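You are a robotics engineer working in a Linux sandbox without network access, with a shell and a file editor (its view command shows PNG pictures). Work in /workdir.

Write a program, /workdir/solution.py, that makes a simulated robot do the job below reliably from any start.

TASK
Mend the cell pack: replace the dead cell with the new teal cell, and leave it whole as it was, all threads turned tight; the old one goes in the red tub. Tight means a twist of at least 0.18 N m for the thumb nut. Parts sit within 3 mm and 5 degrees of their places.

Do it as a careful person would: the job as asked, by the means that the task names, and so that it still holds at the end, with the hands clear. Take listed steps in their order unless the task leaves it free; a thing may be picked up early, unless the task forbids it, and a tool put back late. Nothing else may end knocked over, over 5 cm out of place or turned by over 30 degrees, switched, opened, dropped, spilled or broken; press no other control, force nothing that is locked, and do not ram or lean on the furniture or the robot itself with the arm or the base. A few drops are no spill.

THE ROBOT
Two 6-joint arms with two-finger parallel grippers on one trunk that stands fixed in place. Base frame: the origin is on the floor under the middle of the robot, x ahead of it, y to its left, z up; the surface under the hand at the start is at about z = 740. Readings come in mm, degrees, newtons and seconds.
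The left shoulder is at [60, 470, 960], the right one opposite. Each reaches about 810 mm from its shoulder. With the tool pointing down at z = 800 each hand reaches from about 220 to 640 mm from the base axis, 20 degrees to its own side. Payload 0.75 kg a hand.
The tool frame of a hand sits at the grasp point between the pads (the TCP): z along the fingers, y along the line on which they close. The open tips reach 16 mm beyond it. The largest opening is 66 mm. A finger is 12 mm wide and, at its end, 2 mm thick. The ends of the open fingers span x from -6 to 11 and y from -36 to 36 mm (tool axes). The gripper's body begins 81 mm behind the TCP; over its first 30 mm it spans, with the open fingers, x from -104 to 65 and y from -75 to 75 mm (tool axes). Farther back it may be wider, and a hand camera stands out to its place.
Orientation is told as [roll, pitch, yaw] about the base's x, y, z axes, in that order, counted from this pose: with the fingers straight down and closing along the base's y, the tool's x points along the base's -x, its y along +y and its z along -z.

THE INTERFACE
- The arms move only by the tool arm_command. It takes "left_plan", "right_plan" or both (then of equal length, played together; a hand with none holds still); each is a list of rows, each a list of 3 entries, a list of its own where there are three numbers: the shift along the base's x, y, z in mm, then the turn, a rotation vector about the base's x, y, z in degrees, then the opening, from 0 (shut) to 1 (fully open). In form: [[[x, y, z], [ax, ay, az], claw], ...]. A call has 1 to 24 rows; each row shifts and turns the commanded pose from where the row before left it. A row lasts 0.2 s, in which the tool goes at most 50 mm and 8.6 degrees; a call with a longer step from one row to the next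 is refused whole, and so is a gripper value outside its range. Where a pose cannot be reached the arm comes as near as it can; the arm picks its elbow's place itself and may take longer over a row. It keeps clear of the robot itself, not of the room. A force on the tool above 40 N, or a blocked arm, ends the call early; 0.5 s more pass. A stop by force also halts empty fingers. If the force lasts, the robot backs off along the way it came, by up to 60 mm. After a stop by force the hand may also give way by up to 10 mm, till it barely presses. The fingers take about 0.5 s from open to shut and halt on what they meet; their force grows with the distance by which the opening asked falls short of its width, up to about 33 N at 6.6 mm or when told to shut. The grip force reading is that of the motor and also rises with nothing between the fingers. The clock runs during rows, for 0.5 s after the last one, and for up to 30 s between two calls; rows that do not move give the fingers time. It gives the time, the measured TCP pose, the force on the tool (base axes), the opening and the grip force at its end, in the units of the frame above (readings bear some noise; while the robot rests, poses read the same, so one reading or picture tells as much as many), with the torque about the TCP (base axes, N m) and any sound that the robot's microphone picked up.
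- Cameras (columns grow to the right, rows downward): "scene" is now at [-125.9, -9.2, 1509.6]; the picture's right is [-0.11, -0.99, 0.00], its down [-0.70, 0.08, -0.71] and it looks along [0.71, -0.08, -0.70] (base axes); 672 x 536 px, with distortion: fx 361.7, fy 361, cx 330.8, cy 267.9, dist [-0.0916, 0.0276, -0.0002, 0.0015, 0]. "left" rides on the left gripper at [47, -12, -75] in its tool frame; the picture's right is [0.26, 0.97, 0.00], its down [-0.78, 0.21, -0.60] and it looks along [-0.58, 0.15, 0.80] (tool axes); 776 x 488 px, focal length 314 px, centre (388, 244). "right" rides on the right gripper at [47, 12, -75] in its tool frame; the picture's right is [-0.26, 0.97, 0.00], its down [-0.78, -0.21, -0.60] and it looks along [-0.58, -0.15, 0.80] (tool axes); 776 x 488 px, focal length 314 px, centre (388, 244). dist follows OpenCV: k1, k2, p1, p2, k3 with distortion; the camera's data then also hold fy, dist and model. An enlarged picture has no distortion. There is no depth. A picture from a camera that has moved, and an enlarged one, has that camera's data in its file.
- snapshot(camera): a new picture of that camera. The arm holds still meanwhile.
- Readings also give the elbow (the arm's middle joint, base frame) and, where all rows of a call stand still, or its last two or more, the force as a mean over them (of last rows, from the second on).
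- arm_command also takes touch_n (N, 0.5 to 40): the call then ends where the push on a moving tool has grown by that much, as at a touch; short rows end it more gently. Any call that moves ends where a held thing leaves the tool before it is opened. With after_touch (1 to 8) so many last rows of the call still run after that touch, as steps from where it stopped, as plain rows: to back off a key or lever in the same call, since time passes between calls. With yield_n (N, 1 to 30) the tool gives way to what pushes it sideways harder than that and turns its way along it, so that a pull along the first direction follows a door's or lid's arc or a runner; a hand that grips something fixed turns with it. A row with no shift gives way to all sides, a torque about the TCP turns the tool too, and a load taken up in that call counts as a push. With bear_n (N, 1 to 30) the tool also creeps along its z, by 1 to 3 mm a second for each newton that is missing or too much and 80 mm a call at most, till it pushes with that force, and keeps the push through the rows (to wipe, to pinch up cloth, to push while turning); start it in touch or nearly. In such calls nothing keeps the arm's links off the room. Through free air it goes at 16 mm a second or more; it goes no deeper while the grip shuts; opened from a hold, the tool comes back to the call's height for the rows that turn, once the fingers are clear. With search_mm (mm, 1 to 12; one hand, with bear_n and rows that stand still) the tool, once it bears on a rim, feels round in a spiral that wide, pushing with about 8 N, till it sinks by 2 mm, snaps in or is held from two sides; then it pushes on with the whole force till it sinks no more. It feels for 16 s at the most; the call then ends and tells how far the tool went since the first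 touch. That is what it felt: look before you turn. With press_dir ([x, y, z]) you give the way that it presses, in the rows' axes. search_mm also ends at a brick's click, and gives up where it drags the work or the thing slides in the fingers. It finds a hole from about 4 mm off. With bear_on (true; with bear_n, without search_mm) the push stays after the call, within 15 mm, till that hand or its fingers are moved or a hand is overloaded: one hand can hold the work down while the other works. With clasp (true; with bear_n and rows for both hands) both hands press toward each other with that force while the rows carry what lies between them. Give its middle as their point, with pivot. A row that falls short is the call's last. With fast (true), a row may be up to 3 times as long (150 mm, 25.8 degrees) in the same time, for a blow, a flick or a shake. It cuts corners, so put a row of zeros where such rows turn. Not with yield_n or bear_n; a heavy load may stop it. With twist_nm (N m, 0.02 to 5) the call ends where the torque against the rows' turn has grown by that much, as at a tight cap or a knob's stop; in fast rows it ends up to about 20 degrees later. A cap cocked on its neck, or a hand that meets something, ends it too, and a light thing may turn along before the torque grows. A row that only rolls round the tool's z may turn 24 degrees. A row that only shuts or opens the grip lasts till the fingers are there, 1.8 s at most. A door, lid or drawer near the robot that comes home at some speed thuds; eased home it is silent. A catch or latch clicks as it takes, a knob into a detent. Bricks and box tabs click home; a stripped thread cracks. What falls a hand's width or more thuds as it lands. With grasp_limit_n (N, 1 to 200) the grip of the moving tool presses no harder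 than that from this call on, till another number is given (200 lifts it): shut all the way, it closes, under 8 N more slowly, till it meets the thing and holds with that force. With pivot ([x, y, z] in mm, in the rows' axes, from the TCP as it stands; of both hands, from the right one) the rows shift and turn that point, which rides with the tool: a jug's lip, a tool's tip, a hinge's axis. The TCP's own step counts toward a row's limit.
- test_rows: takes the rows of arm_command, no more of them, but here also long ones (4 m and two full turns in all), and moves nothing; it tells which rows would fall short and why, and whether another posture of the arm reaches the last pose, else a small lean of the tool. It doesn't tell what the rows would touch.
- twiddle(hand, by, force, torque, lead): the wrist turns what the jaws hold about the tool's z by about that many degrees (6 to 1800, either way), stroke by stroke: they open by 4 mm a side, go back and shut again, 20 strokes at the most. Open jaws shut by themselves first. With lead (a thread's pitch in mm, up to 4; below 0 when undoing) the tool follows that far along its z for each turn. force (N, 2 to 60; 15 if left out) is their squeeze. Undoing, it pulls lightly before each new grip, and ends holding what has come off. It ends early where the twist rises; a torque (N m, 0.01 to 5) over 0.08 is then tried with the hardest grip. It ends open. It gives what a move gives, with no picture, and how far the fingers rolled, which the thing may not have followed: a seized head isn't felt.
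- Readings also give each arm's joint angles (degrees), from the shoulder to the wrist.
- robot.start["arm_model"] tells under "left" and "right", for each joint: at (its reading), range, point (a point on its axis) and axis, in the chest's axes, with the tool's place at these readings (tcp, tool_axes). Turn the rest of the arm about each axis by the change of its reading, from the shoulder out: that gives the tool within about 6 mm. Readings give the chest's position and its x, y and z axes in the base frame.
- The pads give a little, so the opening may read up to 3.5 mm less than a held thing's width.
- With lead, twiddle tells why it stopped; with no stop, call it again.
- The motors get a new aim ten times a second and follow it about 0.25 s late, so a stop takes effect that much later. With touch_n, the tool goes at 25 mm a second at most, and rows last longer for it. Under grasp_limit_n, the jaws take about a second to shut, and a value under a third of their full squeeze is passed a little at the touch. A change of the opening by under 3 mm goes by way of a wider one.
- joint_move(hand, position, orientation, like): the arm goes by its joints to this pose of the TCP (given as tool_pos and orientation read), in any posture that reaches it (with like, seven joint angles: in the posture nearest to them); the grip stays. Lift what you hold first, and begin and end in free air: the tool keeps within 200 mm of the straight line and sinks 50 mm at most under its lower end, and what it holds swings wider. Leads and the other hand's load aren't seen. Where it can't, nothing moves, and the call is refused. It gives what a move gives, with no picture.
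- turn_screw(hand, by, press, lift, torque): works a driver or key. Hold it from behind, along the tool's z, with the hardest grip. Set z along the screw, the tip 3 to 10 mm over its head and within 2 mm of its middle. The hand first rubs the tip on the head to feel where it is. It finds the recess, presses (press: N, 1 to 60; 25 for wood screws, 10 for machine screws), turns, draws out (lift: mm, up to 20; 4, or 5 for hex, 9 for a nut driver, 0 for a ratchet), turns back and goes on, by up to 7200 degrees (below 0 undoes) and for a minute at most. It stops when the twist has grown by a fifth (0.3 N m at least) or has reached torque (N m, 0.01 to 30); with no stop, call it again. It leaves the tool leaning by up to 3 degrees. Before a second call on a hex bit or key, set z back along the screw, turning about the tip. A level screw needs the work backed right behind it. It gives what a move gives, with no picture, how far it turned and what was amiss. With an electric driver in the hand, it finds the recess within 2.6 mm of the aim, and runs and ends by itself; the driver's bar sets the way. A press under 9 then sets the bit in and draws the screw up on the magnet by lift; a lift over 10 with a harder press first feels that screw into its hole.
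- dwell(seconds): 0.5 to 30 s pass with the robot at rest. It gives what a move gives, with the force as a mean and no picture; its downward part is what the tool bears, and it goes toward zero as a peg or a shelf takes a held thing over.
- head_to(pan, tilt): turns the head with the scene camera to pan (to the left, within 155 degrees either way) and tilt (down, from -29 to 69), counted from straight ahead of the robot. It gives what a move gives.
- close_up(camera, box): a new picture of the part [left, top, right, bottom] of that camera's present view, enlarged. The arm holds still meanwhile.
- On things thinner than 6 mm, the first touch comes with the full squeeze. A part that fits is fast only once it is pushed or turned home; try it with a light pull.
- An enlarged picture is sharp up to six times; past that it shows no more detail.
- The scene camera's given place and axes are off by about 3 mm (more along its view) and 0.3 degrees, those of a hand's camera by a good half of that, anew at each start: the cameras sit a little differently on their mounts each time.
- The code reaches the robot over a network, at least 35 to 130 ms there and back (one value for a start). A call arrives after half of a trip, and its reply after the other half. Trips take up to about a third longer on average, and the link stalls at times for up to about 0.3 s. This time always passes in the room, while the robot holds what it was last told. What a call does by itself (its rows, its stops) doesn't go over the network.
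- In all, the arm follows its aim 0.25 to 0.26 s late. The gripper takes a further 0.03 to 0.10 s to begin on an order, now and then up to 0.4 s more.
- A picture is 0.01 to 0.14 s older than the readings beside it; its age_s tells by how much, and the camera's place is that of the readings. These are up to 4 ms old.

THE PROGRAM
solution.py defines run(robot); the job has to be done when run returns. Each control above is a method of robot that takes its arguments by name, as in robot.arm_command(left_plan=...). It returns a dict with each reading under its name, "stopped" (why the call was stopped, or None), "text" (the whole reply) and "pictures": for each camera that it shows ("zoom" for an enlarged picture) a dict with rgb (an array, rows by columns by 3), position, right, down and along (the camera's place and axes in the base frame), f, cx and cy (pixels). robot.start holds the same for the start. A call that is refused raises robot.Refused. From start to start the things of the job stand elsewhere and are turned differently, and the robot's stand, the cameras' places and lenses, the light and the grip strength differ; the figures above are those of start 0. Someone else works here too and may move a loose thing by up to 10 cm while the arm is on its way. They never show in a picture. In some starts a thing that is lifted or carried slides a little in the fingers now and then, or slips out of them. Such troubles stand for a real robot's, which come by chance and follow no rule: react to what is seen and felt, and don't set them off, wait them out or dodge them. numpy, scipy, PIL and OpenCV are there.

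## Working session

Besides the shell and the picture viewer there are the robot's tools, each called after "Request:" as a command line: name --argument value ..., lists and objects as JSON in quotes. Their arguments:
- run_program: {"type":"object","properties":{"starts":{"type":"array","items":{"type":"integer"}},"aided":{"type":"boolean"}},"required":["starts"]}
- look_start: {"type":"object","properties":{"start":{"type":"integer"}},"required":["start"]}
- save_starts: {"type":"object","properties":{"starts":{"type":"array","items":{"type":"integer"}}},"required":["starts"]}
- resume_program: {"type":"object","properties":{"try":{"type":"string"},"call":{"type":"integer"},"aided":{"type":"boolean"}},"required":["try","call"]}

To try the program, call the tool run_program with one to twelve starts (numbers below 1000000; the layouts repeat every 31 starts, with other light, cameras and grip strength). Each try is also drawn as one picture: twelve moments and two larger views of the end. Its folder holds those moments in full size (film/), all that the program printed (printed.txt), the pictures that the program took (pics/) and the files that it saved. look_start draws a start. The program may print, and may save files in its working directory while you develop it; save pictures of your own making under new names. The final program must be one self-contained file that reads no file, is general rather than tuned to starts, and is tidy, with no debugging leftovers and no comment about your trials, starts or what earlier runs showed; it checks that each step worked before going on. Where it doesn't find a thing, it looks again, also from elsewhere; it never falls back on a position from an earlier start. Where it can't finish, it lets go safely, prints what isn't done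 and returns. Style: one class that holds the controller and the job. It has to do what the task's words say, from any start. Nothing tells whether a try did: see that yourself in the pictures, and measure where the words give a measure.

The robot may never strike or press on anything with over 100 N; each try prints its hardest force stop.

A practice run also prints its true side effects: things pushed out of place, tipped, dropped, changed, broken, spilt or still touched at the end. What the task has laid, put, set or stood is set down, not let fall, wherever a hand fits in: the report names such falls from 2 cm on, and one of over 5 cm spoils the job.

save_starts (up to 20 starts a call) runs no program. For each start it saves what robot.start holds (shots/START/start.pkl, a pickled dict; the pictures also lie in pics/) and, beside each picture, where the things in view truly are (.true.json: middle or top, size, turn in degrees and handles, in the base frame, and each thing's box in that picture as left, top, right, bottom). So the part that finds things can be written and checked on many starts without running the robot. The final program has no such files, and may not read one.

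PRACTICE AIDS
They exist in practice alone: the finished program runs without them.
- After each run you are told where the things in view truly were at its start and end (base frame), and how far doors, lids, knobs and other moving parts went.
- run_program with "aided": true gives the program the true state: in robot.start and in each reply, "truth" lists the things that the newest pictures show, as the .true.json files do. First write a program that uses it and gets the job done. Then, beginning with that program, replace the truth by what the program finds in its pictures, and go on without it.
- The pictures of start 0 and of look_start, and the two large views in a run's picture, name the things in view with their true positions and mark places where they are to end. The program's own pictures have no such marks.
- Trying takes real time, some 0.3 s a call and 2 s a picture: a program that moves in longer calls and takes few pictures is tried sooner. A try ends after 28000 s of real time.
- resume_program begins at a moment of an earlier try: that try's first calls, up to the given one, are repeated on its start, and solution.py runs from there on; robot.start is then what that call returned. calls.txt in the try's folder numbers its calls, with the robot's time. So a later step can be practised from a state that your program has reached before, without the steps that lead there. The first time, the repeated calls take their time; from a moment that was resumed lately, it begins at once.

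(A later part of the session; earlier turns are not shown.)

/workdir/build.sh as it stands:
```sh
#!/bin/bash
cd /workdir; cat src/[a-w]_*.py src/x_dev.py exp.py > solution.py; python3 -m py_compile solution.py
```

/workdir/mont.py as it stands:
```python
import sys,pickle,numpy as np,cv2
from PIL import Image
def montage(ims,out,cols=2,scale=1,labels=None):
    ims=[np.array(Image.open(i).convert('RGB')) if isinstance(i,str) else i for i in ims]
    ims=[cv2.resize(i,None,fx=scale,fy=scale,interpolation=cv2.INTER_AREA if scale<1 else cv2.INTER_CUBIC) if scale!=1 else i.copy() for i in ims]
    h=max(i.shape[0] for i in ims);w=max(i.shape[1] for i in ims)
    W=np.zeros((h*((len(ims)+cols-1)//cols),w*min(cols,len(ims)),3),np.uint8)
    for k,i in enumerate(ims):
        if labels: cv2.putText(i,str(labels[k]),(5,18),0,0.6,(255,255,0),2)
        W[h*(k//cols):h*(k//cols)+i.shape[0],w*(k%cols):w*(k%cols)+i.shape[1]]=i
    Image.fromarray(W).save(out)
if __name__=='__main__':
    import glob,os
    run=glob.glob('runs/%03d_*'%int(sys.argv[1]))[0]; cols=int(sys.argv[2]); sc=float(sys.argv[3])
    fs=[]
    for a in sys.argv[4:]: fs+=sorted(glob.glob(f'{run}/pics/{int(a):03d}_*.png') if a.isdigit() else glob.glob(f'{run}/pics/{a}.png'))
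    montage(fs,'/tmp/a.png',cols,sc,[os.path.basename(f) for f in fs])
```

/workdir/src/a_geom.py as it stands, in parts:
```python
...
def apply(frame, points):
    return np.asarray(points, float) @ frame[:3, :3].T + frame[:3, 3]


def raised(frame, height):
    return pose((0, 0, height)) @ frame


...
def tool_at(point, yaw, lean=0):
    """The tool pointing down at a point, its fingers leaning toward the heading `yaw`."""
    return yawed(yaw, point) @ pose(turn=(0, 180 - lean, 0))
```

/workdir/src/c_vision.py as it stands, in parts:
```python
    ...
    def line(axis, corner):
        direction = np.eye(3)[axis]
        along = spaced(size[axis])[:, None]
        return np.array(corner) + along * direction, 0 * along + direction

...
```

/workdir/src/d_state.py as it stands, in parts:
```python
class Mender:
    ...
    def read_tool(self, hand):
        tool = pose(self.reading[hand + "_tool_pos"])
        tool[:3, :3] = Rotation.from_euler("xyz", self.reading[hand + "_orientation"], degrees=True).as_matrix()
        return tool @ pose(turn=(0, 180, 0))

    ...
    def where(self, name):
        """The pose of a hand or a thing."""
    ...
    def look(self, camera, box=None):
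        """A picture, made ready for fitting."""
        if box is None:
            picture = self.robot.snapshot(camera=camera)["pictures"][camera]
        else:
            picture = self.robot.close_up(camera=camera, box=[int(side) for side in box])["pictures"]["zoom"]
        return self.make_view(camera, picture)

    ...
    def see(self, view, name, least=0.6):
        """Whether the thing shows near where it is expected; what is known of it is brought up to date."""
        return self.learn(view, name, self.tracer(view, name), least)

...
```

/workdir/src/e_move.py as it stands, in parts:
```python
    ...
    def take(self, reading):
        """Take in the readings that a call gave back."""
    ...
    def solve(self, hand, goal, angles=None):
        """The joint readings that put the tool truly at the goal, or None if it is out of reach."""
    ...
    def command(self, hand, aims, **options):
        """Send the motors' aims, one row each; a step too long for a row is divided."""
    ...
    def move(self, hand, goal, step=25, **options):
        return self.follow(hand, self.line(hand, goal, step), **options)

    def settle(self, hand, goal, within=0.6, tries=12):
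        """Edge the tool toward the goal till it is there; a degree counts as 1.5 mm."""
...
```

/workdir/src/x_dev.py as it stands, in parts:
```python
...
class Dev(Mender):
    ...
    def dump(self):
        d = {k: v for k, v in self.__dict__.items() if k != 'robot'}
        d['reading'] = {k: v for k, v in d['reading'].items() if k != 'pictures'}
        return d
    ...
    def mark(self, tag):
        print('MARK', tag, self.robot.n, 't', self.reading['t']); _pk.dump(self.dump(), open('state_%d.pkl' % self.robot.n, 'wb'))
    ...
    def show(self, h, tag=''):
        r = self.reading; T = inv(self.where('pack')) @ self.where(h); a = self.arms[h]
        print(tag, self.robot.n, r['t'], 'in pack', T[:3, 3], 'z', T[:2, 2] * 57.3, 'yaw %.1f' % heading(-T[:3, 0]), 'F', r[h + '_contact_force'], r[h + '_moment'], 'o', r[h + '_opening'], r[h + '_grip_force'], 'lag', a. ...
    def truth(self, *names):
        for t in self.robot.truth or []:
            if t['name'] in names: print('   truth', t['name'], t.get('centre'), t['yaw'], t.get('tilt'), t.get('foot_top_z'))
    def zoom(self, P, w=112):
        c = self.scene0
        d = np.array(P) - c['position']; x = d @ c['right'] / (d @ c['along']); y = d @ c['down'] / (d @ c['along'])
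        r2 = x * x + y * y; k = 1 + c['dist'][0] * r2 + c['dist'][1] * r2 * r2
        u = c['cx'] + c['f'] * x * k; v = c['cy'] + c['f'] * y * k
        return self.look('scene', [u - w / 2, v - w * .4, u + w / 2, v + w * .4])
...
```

View /workdir/start0/pics/000_scene.png

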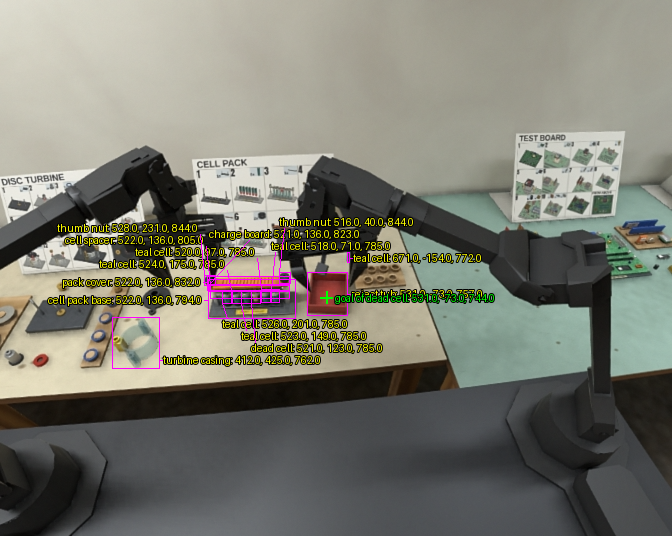

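```bash
cd /workdir && cat runs/010_start5/printed.txt | cut -c1-420; ls runs/010_start5 runs/010_start5/*/ | head -80; python3 -c "
import json
d=json.load(open('shots/5/pics/000_scene.true.json'))
for t in (d if isinstance(d,list) else d['things']): print({k:v for k,v in t.items() if k!='box'})
" | cut -c1-260
```

```text
  fit 3 scene pack 1201 0.87 [-1.67  0.32 -5.81 -0.31 -0.15 -0.49] 0.5s
  settle 4 6 True [ 4.4  -3.95 10.3  -0.38 -0.81 -0.28] [ 0.11 -0.25  0.3   0.   -0.31  0.  ]
  fit 11 left left 103 0.86 [ 1.15 -2.12 -1.49  0.05  0.02  0.01] 0.1s
  fit 11 left pack 584 0.94 [18.56 -8.33  1.19 -1.76 -6.39  3.06] 0.3s
 11 15.8 in pack [ -0.96 -31.67 173.71] z [-6.23  1.62] yaw 86.9 F [-4.7, 3.9, -1.9] [0.05, 0.14, 0.0] o 66.0 0.1 lag [ 0.16  0.01 -0.44 -0.18  0.02  0.21]
{'scene': array([ 0.54,  1.5 , -5.23,  0.33, -0.  , -0.02]), ('left', 'joints'): array([ 2.67,  0.49, -0.48, -6.9 ,  0.23,  1.85]), ('left', 'sag'): array([-0.07,  0.02, -0.  ,  0.  ]), ('left', 'stand'): array([ 0.01, -0.19, -0.02,  0.05, -0.02, -0.  ]), ('left', 'mount'): array([-1.16,  2.11,  1.5 , -0.08, -0.02, -0.03]), ('left', 'drift'): array([-0.01, -0.  ,  0.  , -0.01, -0.  , -0.  ]), 'pack': array([-0.96,  0
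  settle 12 12 False [ 1.83 -0.53  6.11 -1.95 -0.59 -0.08] [ 3.04 -0.42  1.01 -0.35 -1.07 -0.06]
  fit 25 left left 120 1.00 [-0.   -0.02 -0.08  0.04 -0.    0.02] 0.0s
  fit 25 left pack 559 0.90 [-0.73 -1.62  0.05 -0.1   0.09  0.1 ] 0.2s
 25 32.5 in pack [ 60.83  -1.85 159.1 ] z [-0.01 -1.03] yaw 179.9 F [4.0, -3.4, 0.4] [-0.06, -0.24, 0.05] o 66.0 0.1 lag [-0.3   0.01  0.59  0.37 -0.44 -0.3 ]
{'scene': array([-1.38,  1.75, -5.48,  0.32,  0.01,  0.02]), ('left', 'joints'): array([ 2.55,  0.27,  0.02, -6.93, -0.07,  1.6 ]), ('left', 'sag'): array([-0.03,  0.05,  0.03, -0.01]), ('left', 'stand'): array([ 0.15, -0.5 ,  0.18,  0.05, -0.02, -0.  ]), ('left', 'mount'): array([-1.09,  2.12,  1.53, -0.1 ,  0.09, -0.04]), ('left', 'drift'): array([ 0.22, -0.23,  0.03,  0.01,  0.01,  0.04]), 'pack': array([-2.27, -1
  settle 26 7 True [-0.87  0.27 -1.6   0.87  0.16 -0.26] [ 0.13  0.02  0.8   0.04 -0.13  0.13]
  fit 34 left left 107 0.89 [0.03 0.01 0.01 0.01 0.   0.01] 0.0s
  fit 34 left pack 593 0.95 [ 0.29 -0.45 -0.39 -0.09 -0.01 -0.02] 0.2s
 34 43.6 in pack [ -0.16 -34.93 159.52] z [ 0.08 -0.02] yaw 89.9 F [-0.6, 1.1, -1.1] [0.19, 0.19, -0.1] o 66.0 0.0 lag [ 0.15  0.02 -0.59 -0.24  0.21  0.21]
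{'scene': array([-0.97,  1.75, -5.5 ,  0.32,  0.01,  0.01]), ('left', 'joints'): array([ 2.56,  0.2 , -0.05, -6.89, -0.08,  1.61]), ('left', 'sag'): array([-0.11,  0.03, -0.01, -0.01]), ('left', 'stand'): array([ 0.14, -0.43,  0.22,  0.07, -0.03, -0.  ]), ('left', 'mount'): array([-1.1 ,  2.11,  1.53, -0.13,  0.09, -0.06]), ('left', 'drift'): array([-0.08,  0.1 , -0.14, -0.01, -0.04, -0.  ]), 'pack': array([-1.97, -0
  settle 35 12 False [ 2.87  0.57  3.8   0.26 -1.94 -0.29] [-0.49 -1.64 -0.55 -0.28 -0.36  0.05]
  fit 48 left left 117 0.97 [ 0.03 -0.03 -0.01  0.01  0.01  0.  ] 0.0s
  fit 48 left pack 606 0.93 [ 0.25 -0.41 -0.3  -0.06  0.15 -0.03] 0.2s
 48 59.8 in pack [-62.28   0.19 160.71] z [-0.05 -0.39] yaw -0.0 F [0.2, 0.7, 0.9] [-0.01, 0.26, -0.04] o 66.0 0.0 lag [ 0.28  0.01  0.47 -0.49 -0.67  0.45]
{'scene': array([-0.58,  1.44, -5.1 ,  0.33,  0.03,  0.02]), ('left', 'joints'): array([ 2.5 ,  0.57, -0.34, -6.77,  0.04,  1.48]), ('left', 'sag'): array([ 0.05,  0.08, -0.03, -0.02]), ('left', 'stand'): array([ 0.01, -0.34,  0.19,  0.1 , -0.05, -0.  ]), ('left', 'mount'): array([-1.09,  2.11,  1.52, -0.17,  0.06, -0.08]), ('left', 'drift'): array([ 0.21,  0.12, -0.07, -0.02, -0.04, -0.02]), 'pack': array([-1.64, -0
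MARK calibrated 48 t 59.8
  settle 49 6 True [ 0.64 -1.92  1.64  0.06 -0.57  0.34] [ 0.37 -0.15 -0.31 -0.02 -0.31  0.14]
  fit 56 left pack 621 0.97 [ 0.86 -0.43 -0.15  0.1  -0.03  0.01] 0.2s
  settle 57 2 True [-0.61  1.17 -1.12  0.19 -0.25  0.02] [-0.25  0.3   0.22  0.03 -0.19  0.07]
 59 72.4 in pack [ 0.22  0.33 99.78] z [ 0.08 -0.18] yaw -0.1 F [4.7, -2.7, -0.5] [-0.01, 0.17, 0.01] o 66.0 0.0 lag [ 0.19 -0.01 -0.   -0.54  0.19  0.43]
grip 60 74.3 in pack [-0.26 -0.27 99.85] z [-0.12 -0.29] yaw -0.1 F [3.4, -1.1, 0.3] [-0.15, 0.42, -0.01] o 32.8 32.7 lag [ 0.16  0.02 -0.04 -0.35  0.04  0.32]
  fit 61 left pack 569 0.90 [ 0.4  -0.16 -0.11  0.04 -0.03 -0.03] 0.2s
MARK gripped 62 t 74.3
pull 63 76.1 in pack [-0.89  0.14 99.8 ] z [ 0.34 -0.16] yaw -0.1 F [11.9, -11.8, 2.5] [0.43, 0.28, 0.05] o 32.8 33.3 lag [-0.89 -0.47  0.81 -0.41 -0.41 -0.62]
pull 64 77.3 in pack [-1.03  0.01 99.84] z [1.14 0.1 ] yaw -0.2 F [14.5, -18.3, 0.1] [0.4, 0.14, 0.15] o 32.8 33.1 lag [-1.74 -0.55  0.98 -1.22 -0.04 -0.98]
pull 65 78.5 in pack [-9.   -1.54 99.67] z [ 1.48 -0.21] yaw -1.2 F [11.9, -18.8, 0.0] [0.24, 0.1, -0.04] o 32.8 33.0 lag [-1.87 -0.47  0.78 -1.68 -0.18  0.1 ]
pull 66 79.7 in pack [-18.3   -1.74  99.69] z [ 1.58 -0.38] yaw -1.3 F [9.7, -16.4, -0.2] [-0.01, 0.02, -0.04] o 32.8 33.0 lag [-1.91 -0.49  0.83 -1.83 -0.39  0.28]
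pull 67 81.0 in pack [-30.42  -0.78  99.59] z [ 1.53 -0.27] yaw -1.4 F [12.5, -16.3, 1.6] [0.16, 0.26, -0.14] o 32.8 32.8 lag [-1.68 -0.48  0.77 -1.76 -0.29  0.5 ]
   truth cell pack base [482.0, 243.0, 794.0] -107.0 0 [740.0, 848.0]
MARK end 68 t 81.0
cpu 5.017796968
runs/010_start5:
calls.txt
film
film.png
fits
moves.pkl
pics
printed.txt
solution.py
state_48.pkl
state_62.pkl
state_68.pkl
views

runs/010_start5/film/:
00_0s.png
01_6s.png
02_16s.png
03_21s.png
04_31s.png
05_37s.png
06_48s.png
07_53s.png
08_63s.png
09_68s.png
10_80s.png
11_81s.png

runs/010_start5/fits/:
0003_pack.jpg
0011_left.jpg
0011_pack.jpg
0025_left.jpg
0025_pack.jpg
0034_left.jpg
0034_pack.jpg
0048_left.jpg
0048_pack.jpg
0056_pack.jpg
0061_pack.jpg

runs/010_start5/pics/:
000_left.json
000_left.png
000_right.json
000_right.png
000_scene.json
000_scene.png
004_zoom.json
004_zoom.png
014_left.json
014_left.png
031_left.json
031_left.png
042_left.json
042_left.png
059_left.json
059_left.png
069_left.json
069_left.png
075_left.json
075_left.png
076_zoom.json
076_zoom.png
083_zoom.json
083_zoom.png

runs/010_start5/views/:
0003.pkl
0011.pkl
0025.pkl
0034.pkl
0048.pkl
0056.pkl
0061.pkl
0062.pkl
0068.pkl
{'name': 'cell pack base', 'centre': [475.0, 215.0, 794.0], 'size': [232.0, 80.0, 108.0], 'yaw': -106.0, 'tilt': 0, 'foot_top_z': [740.0, 848.0]}
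{'name': 'teal cell', 'centre': [494.0, 278.0, 785.0], 'size': [18.0, 18.0, 65.0], 'yaw': -106.0, 'tilt': 0, 'foot_top_z': [753.0, 818.0]}
{'name': 'teal cell', 'centre': [486.0, 253.0, 785.0], 'size': [18.0, 18.0, 65.0], 'yaw': -106.0, 'tilt': 0, 'foot_top_z': [753.0, 818.0]}
{'name': 'teal cell', 'centre': [479.0, 228.0, 785.0], 'size': [18.0, 18.0, 65.0], 'yaw': -106.0, 'tilt': 0, 'foot_top_z': [753.0, 818.0]}
{'name': 'teal cell', 'centre': [639.0, 115.0, 772.0], 'size': [18.0, 18.0, 65.0], 'yaw': 174.0, 'tilt': 0, 'foot_top_z': [740.0, 805.0]}
{'name': 'teal cell', 'centre': [464.0, 178.0, 785.0], 'size': [18.0, 18.0, 65.0], 'yaw': -106.0, 'tilt': 0, 'foot_top_z': [753.0, 818.0]}
{'name': 'teal cell', 'centre': [457.0, 153.0, 785.0], 'size': [18.0, 18.0, 65.0], 'yaw': -106.0, 'tilt': 0, 'foot_top_z': [753.0, 818.0]}
{'name': 'cell spacer', 'centre': [475.0, 215.0, 805.0], 'size': [208.0, 25.0, 26.0], 'yaw': -106.0, 'tilt': 0, 'foot_top_z': [792.0, 818.0]}
{'name': 'charge board', 'centre': [475.0, 216.0, 823.0], 'size': [208.0, 29.0, 10.0], 'yaw': -106.0, 'tilt': 0, 'foot_top_z': [818.0, 828.0]}
{'name': 'pack cover', 'centre': [475.0, 215.0, 832.0], 'size': [214.0, 34.0, 9.0], 'yaw': -106.0, 'tilt': 0, 'foot_top_z': [828.0, 837.0]}
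{'name': 'thumb nut', 'centre': [502.0, 308.0, 844.0], 'size': [25.0, 25.0, 15.0], 'yaw': -106.0, 'tilt': 0, 'foot_top_z': [837.0, 852.0]}
{'name': 'thumb nut', 'centre': [449.0, 123.0, 844.0], 'size': [25.0, 25.0, 15.0], 'yaw': -106.0, 'tilt': 0, 'foot_top_z': [837.0, 852.0]}
{'name': 'dead cell', 'centre': [472.0, 203.0, 785.0], 'size': [18.0, 18.0, 65.0], 'yaw': -106.0, 'tilt': 0, 'foot_top_z': [753.0, 818.0]}
{'name': 'red tub', 'top': [432.0, -28.0, 744.0], 'size': [114.0, 94.0], 'yaw': -90.0}
{'name': 'reject tub', 'centre': [432.0, -28.0, 757.0], 'size': [124.0, 104.0, 34.0], 'yaw': -90.0, 'tilt': 0, 'foot_top_z': [740.0, 774.0]}
{'name': 'cell holder', 'centre': [587.0, -28.0, 750.0], 'size': [146.0, 84.0, 21.0], 'yaw': -90.0, 'tilt': 0, 'foot_top_z': [740.0, 761.0]}
```

```bash
cd /workdir && python3 -c "
import pickle,numpy as np
np.set_printoptions(precision=2,suppress=True,linewidth=200,sign=' ',floatmode='fixed')
L=pickle.load(open('runs/010_start5/moves.pkl','rb'))
p=None
for n,h,mode,k,aim,q,off in L:
    if h!='left': continue
    if p is not None and mode: print(n,'daim',aim-p[0],'dq',q-p[1],'e',aim-q)
    else: print(n,'MOVE q',q,'e',aim-q,'off',off)
    p=(aim,q)
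"
```

```text
2 MOVE q [ 16.24 -20.81 108.30  -0.00  92.08  16.10] e [-0.10 -1.01  1.06  0.09 -0.34  0.01] off [ 0.00  0.00  0.00  0.00  0.00  0.00]
4 MOVE q [ 32.39  22.92  88.31   0.13  69.70  16.10] e [ 0.30  1.13 -1.71 -0.04  0.70 -0.10] off [ 0.01  0.11  0.38  0.01 -0.24  0.06]
5 daim [ 0.14 -2.35 -1.28 -0.11  0.72 -0.05] dq [ 0.07 -0.04 -1.73  0.04  0.92 -0.17] e [ 0.37 -1.17 -1.27 -0.19  0.50  0.02]
6 daim [ 0.08  1.18 -0.22 -0.12  0.36  0.17] dq [ 0.21 -0.01 -0.39 -0.24  0.28 -0.01] e [ 0.24  0.02 -1.11 -0.08  0.58  0.19]
7 daim [-0.32 -0.01  0.92  0.20  0.13  0.09] dq [-0.02  0.01  0.23 -0.04  0.11  0.20] e [-0.06  0.00 -0.41  0.16  0.60  0.09]
8 daim [-0.06  0.01 -0.44  0.08  0.05 -0.20] dq [-0.01 -0.01  0.03  0.05  0.30 -0.02] e [-0.11  0.02 -0.88  0.20  0.34 -0.09]
9 daim [-0.05 -0.01 -0.11  0.04 -0.37 -0.05] dq [-0.17  0.02 -0.08  0.27 -0.21 -0.28] e [ 0.01 -0.01 -0.91 -0.03  0.18  0.14]
10 daim [ 0.26  0.02 -0.07 -0.18  0.11  0.15] dq [ 0.01 -0.01 -0.02 -0.03 -0.03  0.06] e [ 0.26  0.02 -0.96 -0.18  0.32  0.23]
12 MOVE q [  35.87   34.24   70.85    5.80   76.25  110.52] e [-0.32  0.02  0.08  1.27 -1.22 -0.79] off [ 0.10  0.01 -0.52  0.01  0.30  0.03]
13 daim [-0.40 -2.47  0.63  0.86 -0.88 -0.66] dq [-0.13 -0.23  0.03  0.80 -0.84 -0.43] e [-0.58 -2.22  0.67  1.33 -1.26 -1.01]
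14 daim [-0.31 -0.72  0.57  0.27 -0.28 -0.35] dq [-0.26 -0.59  0.36  0.11 -0.18 -0.29] e [-0.63 -2.35  0.89  1.49 -1.36 -1.08]
15 daim [-0.11 -0.28  0.33  0.20 -0.19 -0.14] dq [-0.32 -0.13  0.05  0.52 -0.00 -0.48] e [-0.43 -2.50  1.17  1.17 -1.55 -0.74]
16 daim [ 0.48  1.91 -1.23 -0.81  1.42  0.60] dq [ 0.31 -0.03  0.01 -0.67  0.95  0.56] e [-0.26 -0.56 -0.08  1.03 -1.08 -0.70]
17 daim [-0.11 -0.03  0.28  0.32 -0.66 -0.20] dq [ 0.04  0.01 -0.02  0.15 -0.38  0.05] e [-0.41 -0.60  0.22  1.20 -1.35 -0.95]
18 daim [-0.13  0.01  0.05  0.20 -0.35 -0.24] dq [ 0.00  0.04 -0.07  0.10 -0.58 -0.02] e [-0.55 -0.64  0.34  1.30 -1.13 -1.17]
19 daim [-0.14  0.04  0.05  0.13  1.04 -0.23] dq [-0.14  0.00 -0.02  0.26  0.99 -0.15] e [-0.55 -0.60  0.41  1.18 -1.09 -1.25]
20 daim [-0.03  0.00  0.05 -0.70 -0.60 -0.13] dq [-0.10 -0.02 -0.03 -0.46 -0.23 -0.53] e [-0.49 -0.57  0.50  0.94 -1.46 -0.85]
21 daim [ 0.45 -0.02  0.11  0.31 -0.46  0.79] dq [ 0.19 -0.01  0.05  0.15 -0.56  0.52] e [-0.23 -0.58  0.56  1.09 -1.36 -0.58]
22 daim [-0.15 -0.01  0.09  0.18 -0.04 -0.11] dq [ 0.00  0.01  0.00 -0.00 -0.01 -0.00] e [-0.38 -0.61  0.65  1.27 -1.40 -0.68]
23 daim [-0.11  0.01  0.08  0.18 -0.02 -0.11] dq [-0.00  0.03  0.00  0.03 -0.19 -0.01] e [-0.48 -0.63  0.73  1.42 -1.22 -0.78]
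24 daim [-0.11  0.03  0.04  0.16  1.14 -0.10] dq [-0.11 -0.01  0.24  0.61  0.74 -0.15] e [-0.47 -0.59  0.52  0.97 -0.82 -0.73]
26 MOVE q [ 29.55  22.63  88.95   7.69  67.63  13.90] e [-0.00 -1.47 -0.02 -0.04 -0.04 -0.19] off [-0.17 -0.60 -0.07  0.60 -0.38 -0.43]
27 daim [ 0.31  2.26 -0.54 -0.52  0.35  0.23] dq [ 0.05 -0.02  0.09 -0.29  0.17 -0.02] e [ 0.26  0.81 -0.65 -0.27  0.14  0.06]
28 daim [ 0.20  0.26 -0.20 -0.30  0.20  0.25] dq [-0.01  0.07 -0.02  0.01  0.02 -0.00] e [ 0.47  1.00 -0.82 -0.58  0.32  0.31]
29 daim [ 0.21  0.20 -0.18 -0.31  0.19  0.25] dq [ 0.44  0.54 -0.24 -0.72  0.48  0.22] e [ 0.24  0.67 -0.76 -0.17  0.03  0.34]
30 daim [-0.48 -1.09 -0.32  0.70  0.23  0.11] dq [-0.01  0.02 -0.09  0.33 -0.20  0.58] e [-0.23 -0.44 -1.00  0.20  0.46 -0.13]
31 daim [-0.11 -1.17  1.09 -0.07  0.02 -0.55] dq [-0.19 -0.13  0.23 -0.01  0.09 -0.14] e [-0.15 -1.49 -0.14  0.14  0.39 -0.53]
32 daim [ 0.26  1.06 -0.60 -0.03  0.16 -0.23] dq [ 0.02 -0.03 -0.09 -0.00  0.54 -0.31] e [ 0.09 -0.39 -0.65  0.11  0.00 -0.45]
33 daim [ 0.02 -0.03 -0.20 -0.02 -0.57  0.20] dq [-0.01 -0.02 -0.06  0.09 -0.64 -0.20] e [ 0.12 -0.40 -0.79  0.00  0.08 -0.05]
35 MOVE q [ 21.49  27.89  81.43   8.01  72.19 -84.18] e [ 0.09 -0.10  0.25 -0.96 -1.48 -0.06] off [-0.03 -0.42 -0.19  0.24 -0.14 -0.26]
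36 daim [ 0.26 -2.39  0.60 -0.81 -1.01  0.21] dq [-0.03 -0.07 -0.04 -0.61 -0.88 -0.20] e [ 0.38 -2.43  0.89 -1.16 -1.61  0.35]
37 daim [ 0.19 -0.62  0.52 -0.34 -0.38  0.35] dq [ 0.02 -0.59  0.26 -0.38 -0.37  0.09] e [ 0.55 -2.46  1.15 -1.13 -1.62  0.61]
38 daim [ 0.18  1.59  0.08 -0.06  1.05  0.30] dq [ 0.14 -0.01  0.34 -0.03  0.53  0.21] e [ 0.60 -0.86  0.89 -1.15 -1.11  0.70]
39 daim [ 0.08 -0.01 -1.13 -0.04 -0.25  0.14] dq [ 0.24  0.01 -0.48 -0.20  0.13  0.38] e [ 0.44 -0.88  0.24 -1.00 -1.48  0.46]
40 daim [-0.55  0.01  0.37  0.83 -0.33 -0.79] dq [-0.28 -0.02 -0.01  0.51 -0.14 -0.47] e [ 0.17 -0.85  0.62 -0.68 -1.67  0.15]
41 daim [ 0.12 -0.02  0.22 -0.28 -0.25  0.20] dq [-0.01  0.01 -0.05  0.03 -0.41 -0.01] e [ 0.30 -0.88  0.89 -0.98 -1.51  0.36]
42 daim [ 0.11  0.01  0.25 -0.30  0.84  0.21] dq [-0.00 -0.01  0.27 -0.28  0.36  0.08] e [ 0.41 -0.87  0.87 -1.00 -1.04  0.48]
43 daim [ 0.11 -0.01  0.04 -0.09 -0.21  0.15] dq [ 0.05  0.02  0.00  0.03  0.08  0.12] e [ 0.47 -0.90  0.91 -1.12 -1.32  0.51]
44 daim [ 0.07  0.02 -0.72 -0.11 -0.23  0.06] dq [ 0.09 -0.03 -0.01 -0.17 -0.02  0.18] e [ 0.45 -0.84  0.20 -1.06 -1.54  0.40]
45 daim [-0.35 -0.03  0.27  0.75 -0.26 -0.65] dq [-0.01  0.01 -0.03  0.29 -0.37 -0.20] e [ 0.11 -0.88  0.50 -0.60 -1.42 -0.05]
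46 daim [-0.01  0.01  0.07 -0.20  0.70  0.10] dq [-0.17 -0.02  0.01  0.27  0.71 -0.23] e [ 0.27 -0.86  0.55 -1.07 -1.43  0.28]
47 daim [ 0.13 -0.02  0.07 -0.39 -0.54  0.24] dq [ 0.03 -0.01 -0.02 -0.66 -0.41  0.18] e [ 0.37 -0.87  0.65 -0.81 -1.55  0.34]
49 MOVE q [ 28.56  31.08  80.58   7.20  68.67 -77.52] e [ 0.52  0.22 -0.23 -0.78 -1.25  0.78] off [ 0.09 -0.87  0.18 -0.32 -0.88 -0.11]
50 daim [ 0.22 -1.15 -0.26 -0.25  0.41  0.58] dq [ 0.09  0.00 -0.37 -0.01  0.16  0.52] e [ 0.65 -0.94 -0.12 -1.02 -1.00  0.84]
51 daim [ 0.16  0.00  0.51 -0.26 -0.20  0.19] dq [ 0.26  0.01 -0.01 -0.17 -0.31  0.31] e [ 0.55 -0.95  0.41 -1.10 -0.89  0.71]
52 daim [-0.44  0.01  0.03 -0.14  0.19 -0.55] dq [-0.14 -0.02  0.02 -0.24  0.41 -0.02] e [ 0.25 -0.91  0.42 -1.01 -1.11  0.19]
53 daim [ 0.17 -0.02  0.04  0.60 -0.19 -0.02] dq [ 0.04 -0.03  0.03  0.33 -0.02 -0.05] e [ 0.38 -0.91  0.43 -0.74 -1.28  0.21]
54 daim [ 0.04 -0.03  0.05 -0.21 -0.21  0.08] dq [ 0.01  0.00 -0.01  0.00 -0.00  0.00] e [ 0.41 -0.94  0.49 -0.96 -1.49  0.29]
55 daim [ 0.03  0.00  0.05 -0.22 -0.20  0.00] dq [-0.01 -0.02  0.03 -0.13 -0.06 -0.23] e [ 0.45 -0.92  0.51 -1.04 -1.62  0.52]
57 MOVE q [ 28.89  33.89  82.35   7.19  63.69 -76.92] e [ 0.41  0.11  0.98 -0.91 -1.64  0.59] off [ 0.24 -0.94  0.12 -0.51 -0.99  0.28]
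58 daim [ 0.02 -1.13  0.21 -0.24 -0.11  0.14] dq [-0.01 -0.00  0.28  0.02 -0.26  0.03] e [ 0.44 -1.02  0.91 -1.16 -1.49  0.70]
59 daim [ 0.03 -0.00 -0.52 -0.25  0.46  0.12] dq [ 0.01  0.01 -0.01 -0.20  0.02  0.00] e [ 0.46 -1.03  0.40 -1.21 -1.05  0.82]
60 MOVE q [ 28.92  33.87  82.66   6.82  63.60 -76.78] e [ 0.43 -1.00  0.36 -1.02 -1.20  0.71] off [ 0.27 -1.03  0.40 -0.67 -1.24  0.39]
63 MOVE q [ 28.69  33.75  82.92   7.32  63.20 -77.27] e [-0.62 -1.49  1.22 -1.08 -1.65 -0.24] off [ 0.27 -1.03  0.40 -0.67 -1.24  0.39]
64 MOVE q [ 28.39  33.45  83.47   8.12  62.52 -78.08] e [-1.47 -1.58  1.38 -1.89 -1.28 -0.59] off [ 0.27 -1.03  0.40 -0.67 -1.24  0.39]
65 MOVE q [ 27.34  33.01  84.31   8.58  62.37 -80.33] e [-1.60 -1.49  1.18 -2.35 -1.42  0.49] off [ 0.27 -1.03  0.40 -0.67 -1.24  0.39]
66 MOVE q [ 26.20  32.73  84.83   8.73  62.32 -81.69] e [-1.65 -1.52  1.23 -2.50 -1.63  0.67] off [ 0.27 -1.03  0.40 -0.67 -1.24  0.39]
67 MOVE q [ 24.78  32.44  85.39   8.66  62.00 -83.10] e [-1.41 -1.50  1.18 -2.43 -1.53  0.88] off [ 0.27 -1.03  0.40 -0.67 -1.24  0.39]
```

```bash
cd /workdir && python3 -c "
import pickle,numpy as np
for s in range(0,31,2):
    d=pickle.load(open(f'shots/{s+(s==4)}/start.pkl','rb'))
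    print(s,d['left_tool_pos'],d['left_orientation'],d['right_tool_pos'],d['right_orientation'],d['left_joint angles'],d['head pan, tilt'])
print(d['arm_model']['left'])
print(d.keys())
"
```

```text
0 [307.9, 174.3, 1082.9] [0.4, 0.4, -0.1] [285.4, -52.0, 1068.7] [-0.6, 0.3, 0.1] [50.0, 5.8, 0.0, 78.5, 0.1, 96.3, 49.8] [-6.4, 44.6]
2 [314.9, 162.8, 1087.6] [0.5, 0.4, 0.0] [329.9, -129.1, 1025.1] [-0.4, 0.4, 0.0] [50.3, 8.7, 0.0, 73.7, 0.0, 98.3, 50.3] [0.6, 45.3]
4 [405.4, 345.4, 1038.4] [0.3, 0.6, 0.0] [353.8, 1.3, 992.5] [-1.0, 0.6, 0.0] [19.9, 2.1, 0.0, 91.7, 0.0, 87.0, 19.8] [12.1, 39.9]
6 [295.3, 196.4, 1098.4] [0.4, 0.3, 0.0] [348.6, -61.0, 996.8] [-0.6, 0.5, 0.1] [49.3, 1.1, 0.0, 81.4, 0.0, 98.1, 49.2] [4.2, 38.9]
8 [404.3, 302.7, 1081.0] [0.3, 0.6, -0.1] [351.7, -40.0, 1022.9] [-0.7, 0.4, 0.1] [25.9, 5.2, 0.0, 79.6, 0.0, 96.0, 25.8] [8.7, 57.7]
10 [325.5, 262.7, 1096.5] [0.2, 0.6, -0.1] [349.6, -53.5, 996.3] [-0.7, 0.4, 0.2] [37.9, -3.6, 0.0, 87.2, 0.2, 96.9, 37.8] [-2.9, 46.7]
12 [380.2, 332.3, 1098.8] [0.2, 0.5, 0.0] [353.6, -21.1, 995.3] [-0.9, 0.5, 0.1] [23.3, -1.3, 0.0, 84.1, 0.0, 97.7, 23.2] [12.5, 51.2]
14 [347.8, 232.5, 1026.9] [0.4, 0.5, 0.0] [279.1, -78.0, 1079.4] [-0.7, 0.4, 0.0] [39.5, 3.3, 0.0, 92.3, 0.0, 85.0, 39.4] [6.3, 54.5]
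16 [331.7, 378.9, 1031.2] [0.3, 0.5, 0.0] [289.4, 9.9, 995.7] [-0.8, 0.4, 0.1] [18.6, -13.0, 0.0, 109.6, -0.1, 84.0, 18.5] [9.5, 50.4]
18 [295.9, 194.8, 1119.2] [0.4, 0.5, 0.0] [286.1, -47.1, 1049.0] [-0.7, 0.4, 0.0] [49.4, 2.2, 0.0, 76.0, 0.1, 102.5, 49.3] [16.1, 56.7]
20 [395.8, 365.3, 1050.1] [0.2, 0.5, 0.0] [353.6, -18.2, 995.4] [-0.7, 0.4, 0.1] [17.3, -1.1, 0.0, 93.2, 0.0, 88.4, 17.3] [23.1, 58.9]
22 [369.4, 345.8, 1070.2] [0.2, 0.6, 0.1] [290.1, -5.4, 1057.9] [-0.8, 0.4, 0.2] [21.9, -4.5, 0.0, 93.3, 0.0, 91.8, 21.9] [6.2, 50.5]
24 [424.6, 402.5, 1070.4] [0.2, 0.6, -0.1] [353.8, -15.3, 996.3] [-0.7, 0.4, 0.1] [10.5, 2.7, 0.0, 84.8, -0.1, 93.2, 10.4] [17.1, 59.1]
26 [419.7, 418.5, 1052.8] [0.2, 0.7, -0.1] [353.8, -5.3, 995.3] [-0.8, 0.5, 0.1] [8.2, 1.2, 0.0, 89.9, -0.1, 89.6, 8.1] [12.1, 47.1]
28 [351.8, 378.1, 1123.3] [0.3, 0.4, 0.0] [288.4, 28.0, 995.1] [-0.8, 0.3, 0.1] [17.6, -8.7, 0.0, 87.7, -0.1, 101.6, 17.5] [16.1, 49.4]
30 [334.6, 419.4, 1059.4] [0.2, 0.4, -0.1] [290.3, -6.6, 1064.9] [-0.7, 0.3, 0.1] [10.5, -14.9, 0.0, 106.0, -0.1, 89.2, 10.4] [23.7, 41.9]
{'at': [10.53, -14.86, 0.0, 106.04, -0.11, 89.25, 10.43], 'range': [[-175.0, 175.0], [-104.0, 70.0], [0.0, 0.0], [2.0, 178.0], [-175.0, 175.0], [-105.0, 126.0], [-175.0, 175.0]], 'point': [[60.0, 470.0, -48.0], [60.0, 470.0, 0.0], [60.0, 470.0, 0.0], [41.0, 473.5, 305.2], [237.6, 437.0, 301.1], [335.8, 418.7, 299.0], [335.1, 419.1, 194.3]], 'axis': [[0.0, 0.0, -1.0], [0.1828, 0.9832, 0.0], [0.0, 0.0, 0.0], [0.1828, 0.9832, 0.0], [-0.9829, 0.1827, 0.0207], [0.1828, 0.9831, 0.002], [0.0071, -0.0033, 1.0]], 'slides': [False, False, False, False, False, False, False], 'tcp': [334.5, 419.4, 99.3], 'tool_axes': [[-1.0, 0.0009, 0.0063], [0.001, 1.0, 0.0033], [-0.0063, 0.0033, -1.0]]}
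dict_keys(['stopped', 'text', 't', 'left_tool_pos', 'left_orientation', 'left_contact_force', 'left_moment', 'left_opening', 'left_grip_force', 'left_joint angles', 'left_elbow', 'right_tool_pos', 'right_orientation', 'right_contact_force', 'right_moment', 'right_opening', 'right_grip_force', 'right_joint angles', 'right_elbow', 'chest position', 'chest axes', 'head pan, tilt', 'pictures', 'arm_model'])
```

```bash
cd /workdir && cat > exp.py <<'EOF'
RESUME=('010_start5',48)
def experiment(m):
    h='left'
    g=m.where('pack')@tool_at((-96,0,145),90); m.move(h,g); m.settle(h,g,1.0); m.see(m.look(h),'pack')
    g=m.where('pack')@tool_at((-96,0,117),90); m.move(h,g,8); m.settle(h,g,0.8); m.show(h)
    m.see(m.look(h),'pack')
    m.mark('at nut')
    P=apply(m.where('pack'),(-96,0,100))
    m.zoom(P,60)
    for i in range(4):
        r=m.take(m.robot.twiddle(hand=h,by=-360,lead=-1)); print(r['text'][-600:] if i==0 else ''); m.show(h,'tw'); print(m.arms[h].angles)
        m.zoom(P,60); m.truth('thumb nut')
    m.look(h)
    m.take(m.robot.arm_command(left_plan=[[[0,0,0],[0,0,0],m.reading['left_opening']/66]]*3)); m.show(h,'still')
EOF
./build.sh
```

```text
(no output)
```

Request:
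resume_program --try "010_start5" --call 48 --aided true

```text
start 5: the program ran to its end; ended at 304 s after 20 calls; force stops 0; side effects: pack cover is still touched; pack nut is still touched; picture: runs/011_start5/film.png
truly, at the start (base frame, mm): cell pack base middle [475.0, 215.0, 794.0], turned -106.0 degrees; teal cell middle [494.0, 278.0, 785.0], turned -106.0 degrees; teal cell middle [486.0, 253.0, 785.0], turned -106.0 degrees; teal cell middle [479.0, 228.0, 785.0], turned -106.0 degrees; teal cell middle [639.0, 115.0, 772.0], turned 174.0 degrees; teal cell middle [464.0, 178.0, 785.0], turned -106.0 degrees; teal cell middle [457.0, 153.0, 785.0], turned -106.0 degrees; cell spacer middle [475.0, 215.0, 805.0], turned -106.0 degrees; charge board middle [475.0, 216.0, 823.0], turned -106.0 degrees; pack cover middle [475.0, 215.0, 832.0], turned -106.0 degrees; thumb nut middle [502.0, 308.0, 844.0], turned -106.0 degrees; thumb nut middle [449.0, 123.0, 844.0], turned -106.0 degrees; dead cell middle [472.0, 203.0, 785.0], turned -106.0 degrees; red tub top [432.0, -28.0, 744.0], turned -90.0 degrees; reject tub middle [432.0, -28.0, 757.0], turned -90.0 degrees; cell holder middle [587.0, -28.0, 750.0], turned -90.0 degrees
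truly, at the end (base frame, mm): cell pack base middle [477.0, 215.0, 794.0], turned -107.0 degrees; teal cell middle [496.0, 277.0, 785.0], turned -107.0 degrees; teal cell middle [488.0, 252.0, 785.0], turned -107.0 degrees; teal cell middle [481.0, 227.0, 785.0], turned -107.0 degrees; teal cell middle [639.0, 115.0, 772.0], turned 174.0 degrees; teal cell middle [466.0, 177.0, 785.0], turned -107.0 degrees; teal cell middle [458.0, 153.0, 785.0], turned -107.0 degrees; cell spacer middle [477.0, 215.0, 805.0], turned -107.0 degrees; charge board middle [477.0, 215.0, 823.0], turned -107.0 degrees; pack cover middle [477.0, 215.0, 832.0], turned -107.0 degrees; thumb nut middle [505.0, 307.0, 846.0], turned -142.0 degrees; thumb nut middle [449.0, 123.0, 844.0], turned -107.0 degrees; dead cell middle [473.0, 202.0, 785.0], turned -107.0 degrees; red tub top [432.0, -28.0, 744.0], turned -90.0 degrees; leaflet middle [786.0, 323.0, 873.0], turned -96.0 degrees; turbine cover middle [577.0, 615.0, 751.0], turned 0.0 degrees
17.4, 28.9, 0.0, 87.5, 6.9, 62.6, 130.7]
left_elbow: [245.1, 412.1, 1193.0]
right_tool_pos: [287.1, -332.0, 1083.1]
right_orientation: [1.4, -0.6, -0.1]
right_contact_force: [-0.6, 0.3, 1.0]
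right_mean force: [0.22, 0.3, -0.02]
right_moment: [0.0, 0.0, -0.03]
right_opening: 66.0
right_grip_force: 0.1
right_joint angles: [30.6, -18.4, 0.0, 104.7, 0.9, 92.5, 30.7]
right_elbow: [28.9, -487.7, 1263.5]
chest position: [-0.0, 0.0, 959.9]
chest axes: [[1.0, 0.0, 0.0], [0.0, 1.0, 0.0], [0.0, 0.0, 1.0]]
head pan, tilt: [12.1, 39.9]
fingers rolled: -306.0
strokes: 7
tw 59 138.1 in pack [-96.58  -0.35 118.93] z [0.02 0.91] yaw -141.1 F [-1.7, 0.6, -0.2] [-0.08, -0.21, 0.05] o 38.5 0.1 lag [  -0.12    0.73   -1.29   -0.09    1.34 -128.69]
[ 17.4   28.94  87.46   6.93  62.6  130.68]
   truth thumb nut [502.0, 308.0, 845.0] -163.0 0 [838.0, 853.0]
   truth thumb nut [449.0, 123.0, 844.0] -106.0 0 [837.0, 852.0]
  ! 61 twiddle None ['fingers rolled: -259.0', 'strokes: 4']

tw 61 218.1 in pack [-96.96   2.47 121.3 ] z [-0.24  1.  ] yaw -171.4 F [6.4, -2.5, 0.8] [0.1, 0.25, -0.09] o 65.6 0.0 lag [ -0.16   0.48  -0.37   0.21   0.71 -98.53]
[ 17.44  29.18  86.53   6.63  63.23 100.53]
   truth thumb nut [505.0, 306.0, 846.0] 128.0 0 [838.0, 853.0]
   truth thumb nut [449.0, 123.0, 844.0] -107.0 0 [837.0, 852.0]
  ! 63 twiddle the arm has no room for the strokes ['fingers rolled: -53.0', 'strokes: 4', 'stopped: the arm has no room for the strokes']

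tw 63 247.1 in pack [-96.44   0.55 119.75] z [0.71 0.63] yaw -95.8 F [0.5, -2.9, 1.5] [0.19, -0.05, 0.0] o 24.2 12.6 lag [   0.17    0.49   -0.72   -0.84    0.76 -173.3 ]
[ 17.11  29.17  86.88   7.67  63.18 175.29]
   truth thumb nut [505.0, 307.0, 846.0] 177.0 0 [839.0, 854.0]
   truth thumb nut [449.0, 123.0, 844.0] -107.0 0 [837.0, 852.0]
  ! 65 twiddle the arm has no room for the strokes ['fingers rolled: -39.0', 'strokes: 3', 'stopped: the arm has no room for the strokes']

tw 65 302.7 in pack [-95.09   4.63 112.5 ] z [0.84 0.84] yaw -105.5 F [-0.7, -0.2, -0.5] [-0.13, 0.04, 0.04] o 23.9 15.9 lag [   0.08   -0.72   -0.14   -0.99    1.62 -163.63]
[ 17.2   30.39  86.3    7.82  62.33 165.62]
   truth thumb nut [505.0, 307.0, 846.0] -142.0 0 [839.0, 854.0]
   truth thumb nut [449.0, 123.0, 844.0] -107.0 0 [837.0, 852.0]
still 68 304.2 in pack [-95.15   4.42 112.51] z [0.81 0.77] yaw -105.4 F [-4.8, 1.3, -3.2] [-0.08, -0.25, 0.04] o 23.5 30.9 lag [   0.07   -0.73   -0.12   -0.96    1.53 -163.8 ]
MARK end 68 t 304.2
cpu 1.961557204
```

```bash
cd /workdir && head -20 runs/011_start5/printed.txt | cut -c1-300; cat runs/011_start5/calls.txt | tail -12 | cut -c1-200; ls runs/011_start5/pics/*.png; python3 mont.py 11 3 0.7 '*'
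```

```text
  settle 49 3 True [-0.11  0.89  2.31  0.32  0.43  0.12] [ 0.85 -0.16  0.78 -0.15  0.1  -0.07]
  fit 53 left pack 506 0.94 [-0.24 -0.17 -0.57 -0.1   0.03 -0.01] 0.2s
  settle 54 2 True [ 0.02  0.53 -1.93  0.16  0.4   0.27] [ 0.31 -0.1   0.64 -0.03  0.12 -0.02]
 56 70.7 in pack [-96.01  -0.32 116.36] z [-0.07  0.11] yaw 90.0 F [-1.0, -0.2, -3.0] [-0.03, 0.05, 0.0] o 66.0 0.1 lag [-0.21 -0.02 -0.54  0.03  0.44  0.08]
  fit 57 left pack 443 0.88 [ 0.18 -0.23 -0.17 -0.05  0.   -0.02] 0.2s
MARK at nut 57 t 70.7
  ! 59 twiddle None ['fingers rolled: -306.0', 'strokes: 7']
t_grip_force: 0.1
left_joint angles: [17.4, 28.9, 0.0, 87.5, 6.9, 62.6, 130.7]
left_elbow: [245.1, 412.1, 1193.0]
right_tool_pos: [287.1, -332.0, 1083.1]
right_orientation: [1.4, -0.6, -0.1]
right_contact_force: [-0.6, 0.3, 1.0]
right_mean force: [0.22, 0.3, -0.02]
right_moment: [0.0, 0.0, -0.03]
right_opening: 66.0
right_grip_force: 0.1
right_joint angles: [30.6, -18.4, 0.0, 104.7, 0.9, 92.5, 30.7]
right_elbow: [28.9, -487.7, 1263.5]
chest position: [-0.0, 0.0, 959.9]
57 70.8 s snapshot
58 71.3 s close_up
59 138.1 s twiddle
60 138.2 s close_up
61 218.1 s twiddle
62 218.2 s close_up
63 247.1 s twiddle
64 247.2 s close_up
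65 302.7 s twiddle
66 302.8 s close_up
67 303.0 s snapshot
68 304.2 s arm_command
runs/011_start5/pics/060_left.png
runs/011_start5/pics/066_left.png
runs/011_start5/pics/071_left.png
runs/011_start5/pics/072_zoom.png
runs/011_start5/pics/075_zoom.png
runs/011_start5/pics/078_zoom.png
runs/011_start5/pics/081_zoom.png
runs/011_start5/pics/084_zoom.png
runs/011_start5/pics/085_left.png
```

View /tmp/a.png

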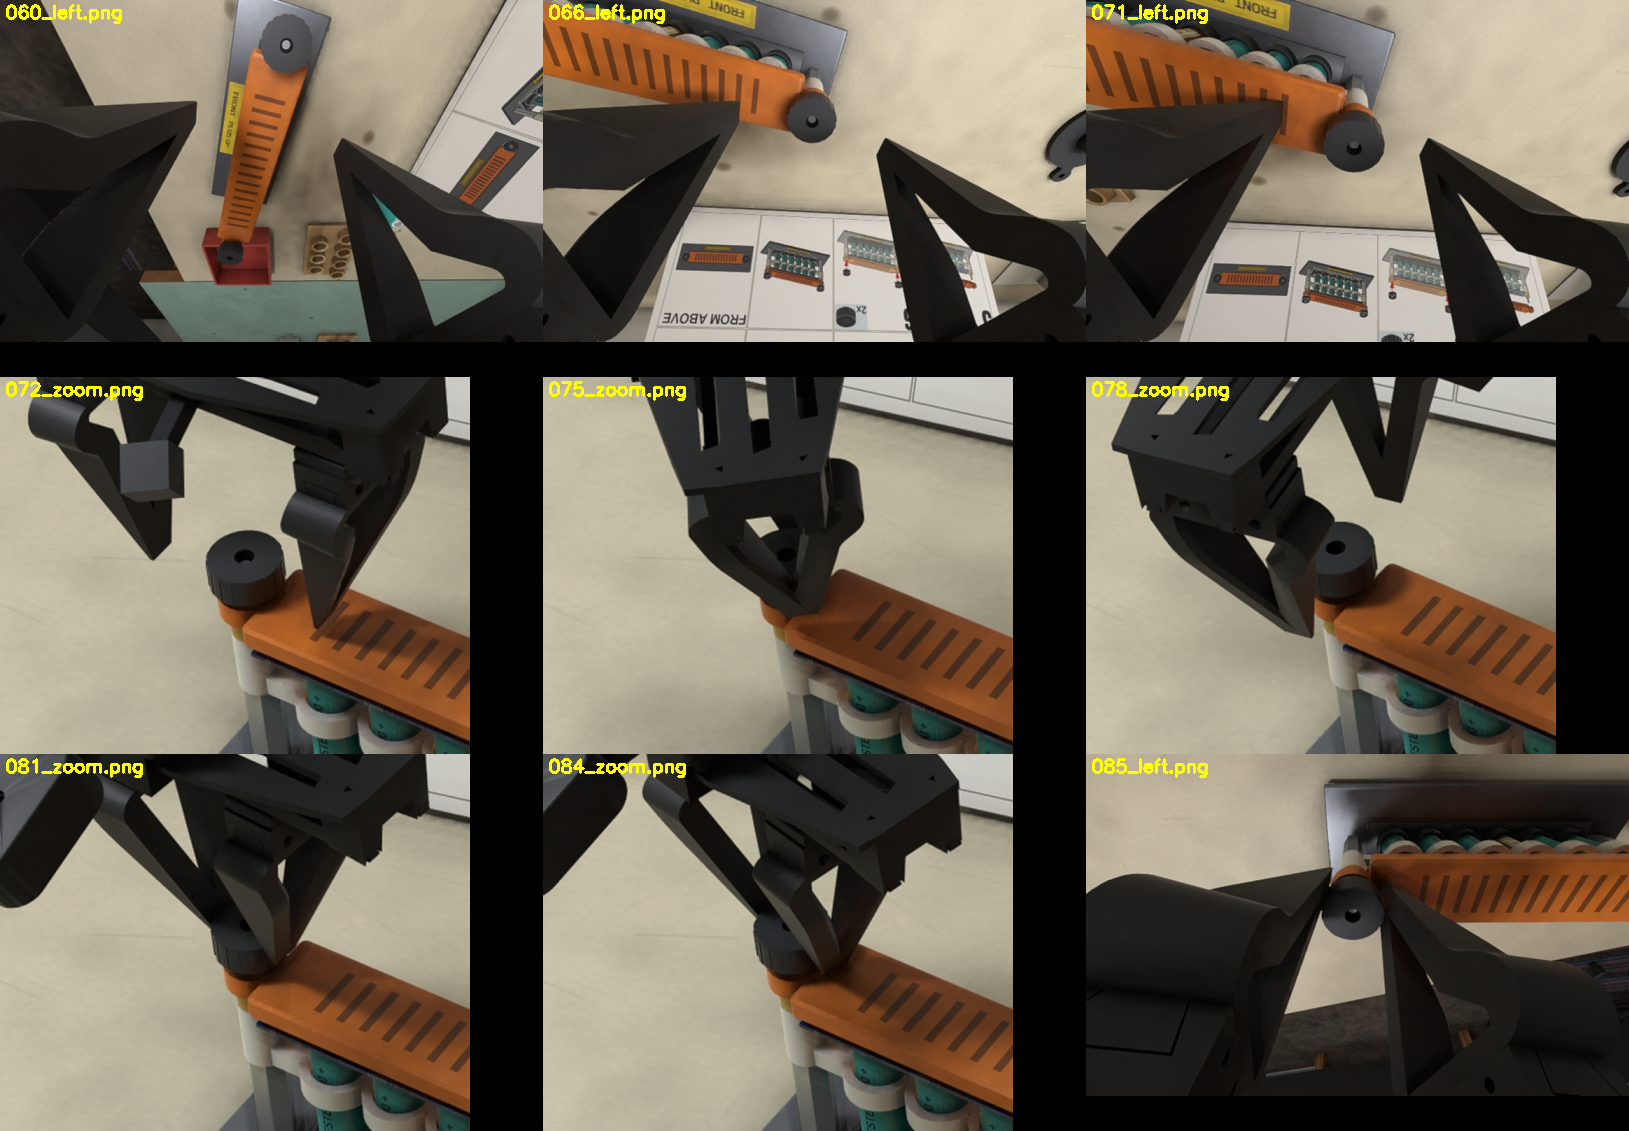

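```bash
cd /workdir && cat > exp.py <<'EOF'
RESUME=None
def experiment(m):
    h='left'; a=m.arms[h]
    T=m.read_tool(h); T[:3,:3]=tool_at((0,0,0),0)[:3,:3]
    a.aim=m.solve(h,T); print(a.aim-a.angles)
    m.move('right',tool_at((290,-330,1070),0))
    rng=np.random.default_rng(1); D=[]
    def go(tag,aims):
        p=(a.aim.copy(),a.angles.copy()); m.command(h,aims); D.append((tag,p,np.array(aims),a.angles.copy(),m.reading['left_contact_force'],m.reading['left_moment']))
    S=np.array([.26,1.4,.55,.3,.35,.33])
    for i in range(45):
        r=rng.uniform(330,560); az=np.radians(rng.uniform(-35,10)); z=rng.uniform(900,960)
        G=tool_at((60+r*np.cos(az),470+r*np.sin(az),z+20),np.degrees(az)+rng.uniform(-85,85))
        path=m.line(h,G,25); go('far',path+path[-1:])
        path=[m.solve(h,raised(G,-d)) for d in (5,10,15,20,25,30,33,35,35)]; go('down',path)
        q=path[-1]
        if i%3==0: go('dither2',[q+S*k for k in np.repeat([1.6,-1.4,1.2,-1.05,.9,-.75,.6,-.45,.3,0],2)])
        if i%3==1: go('dither1',[q+S*k*(-1)**j for j,k in enumerate(np.linspace(3,0,20))]+[q])
        if i%3==2: go('dither3',[q+S*k*(-1)**j for j,k in enumerate(np.linspace(2,0,9))]+[q])
    _pk.dump(D,open('D.pkl','wb'))
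EOF
./build.sh
```

```text
(no output)
```

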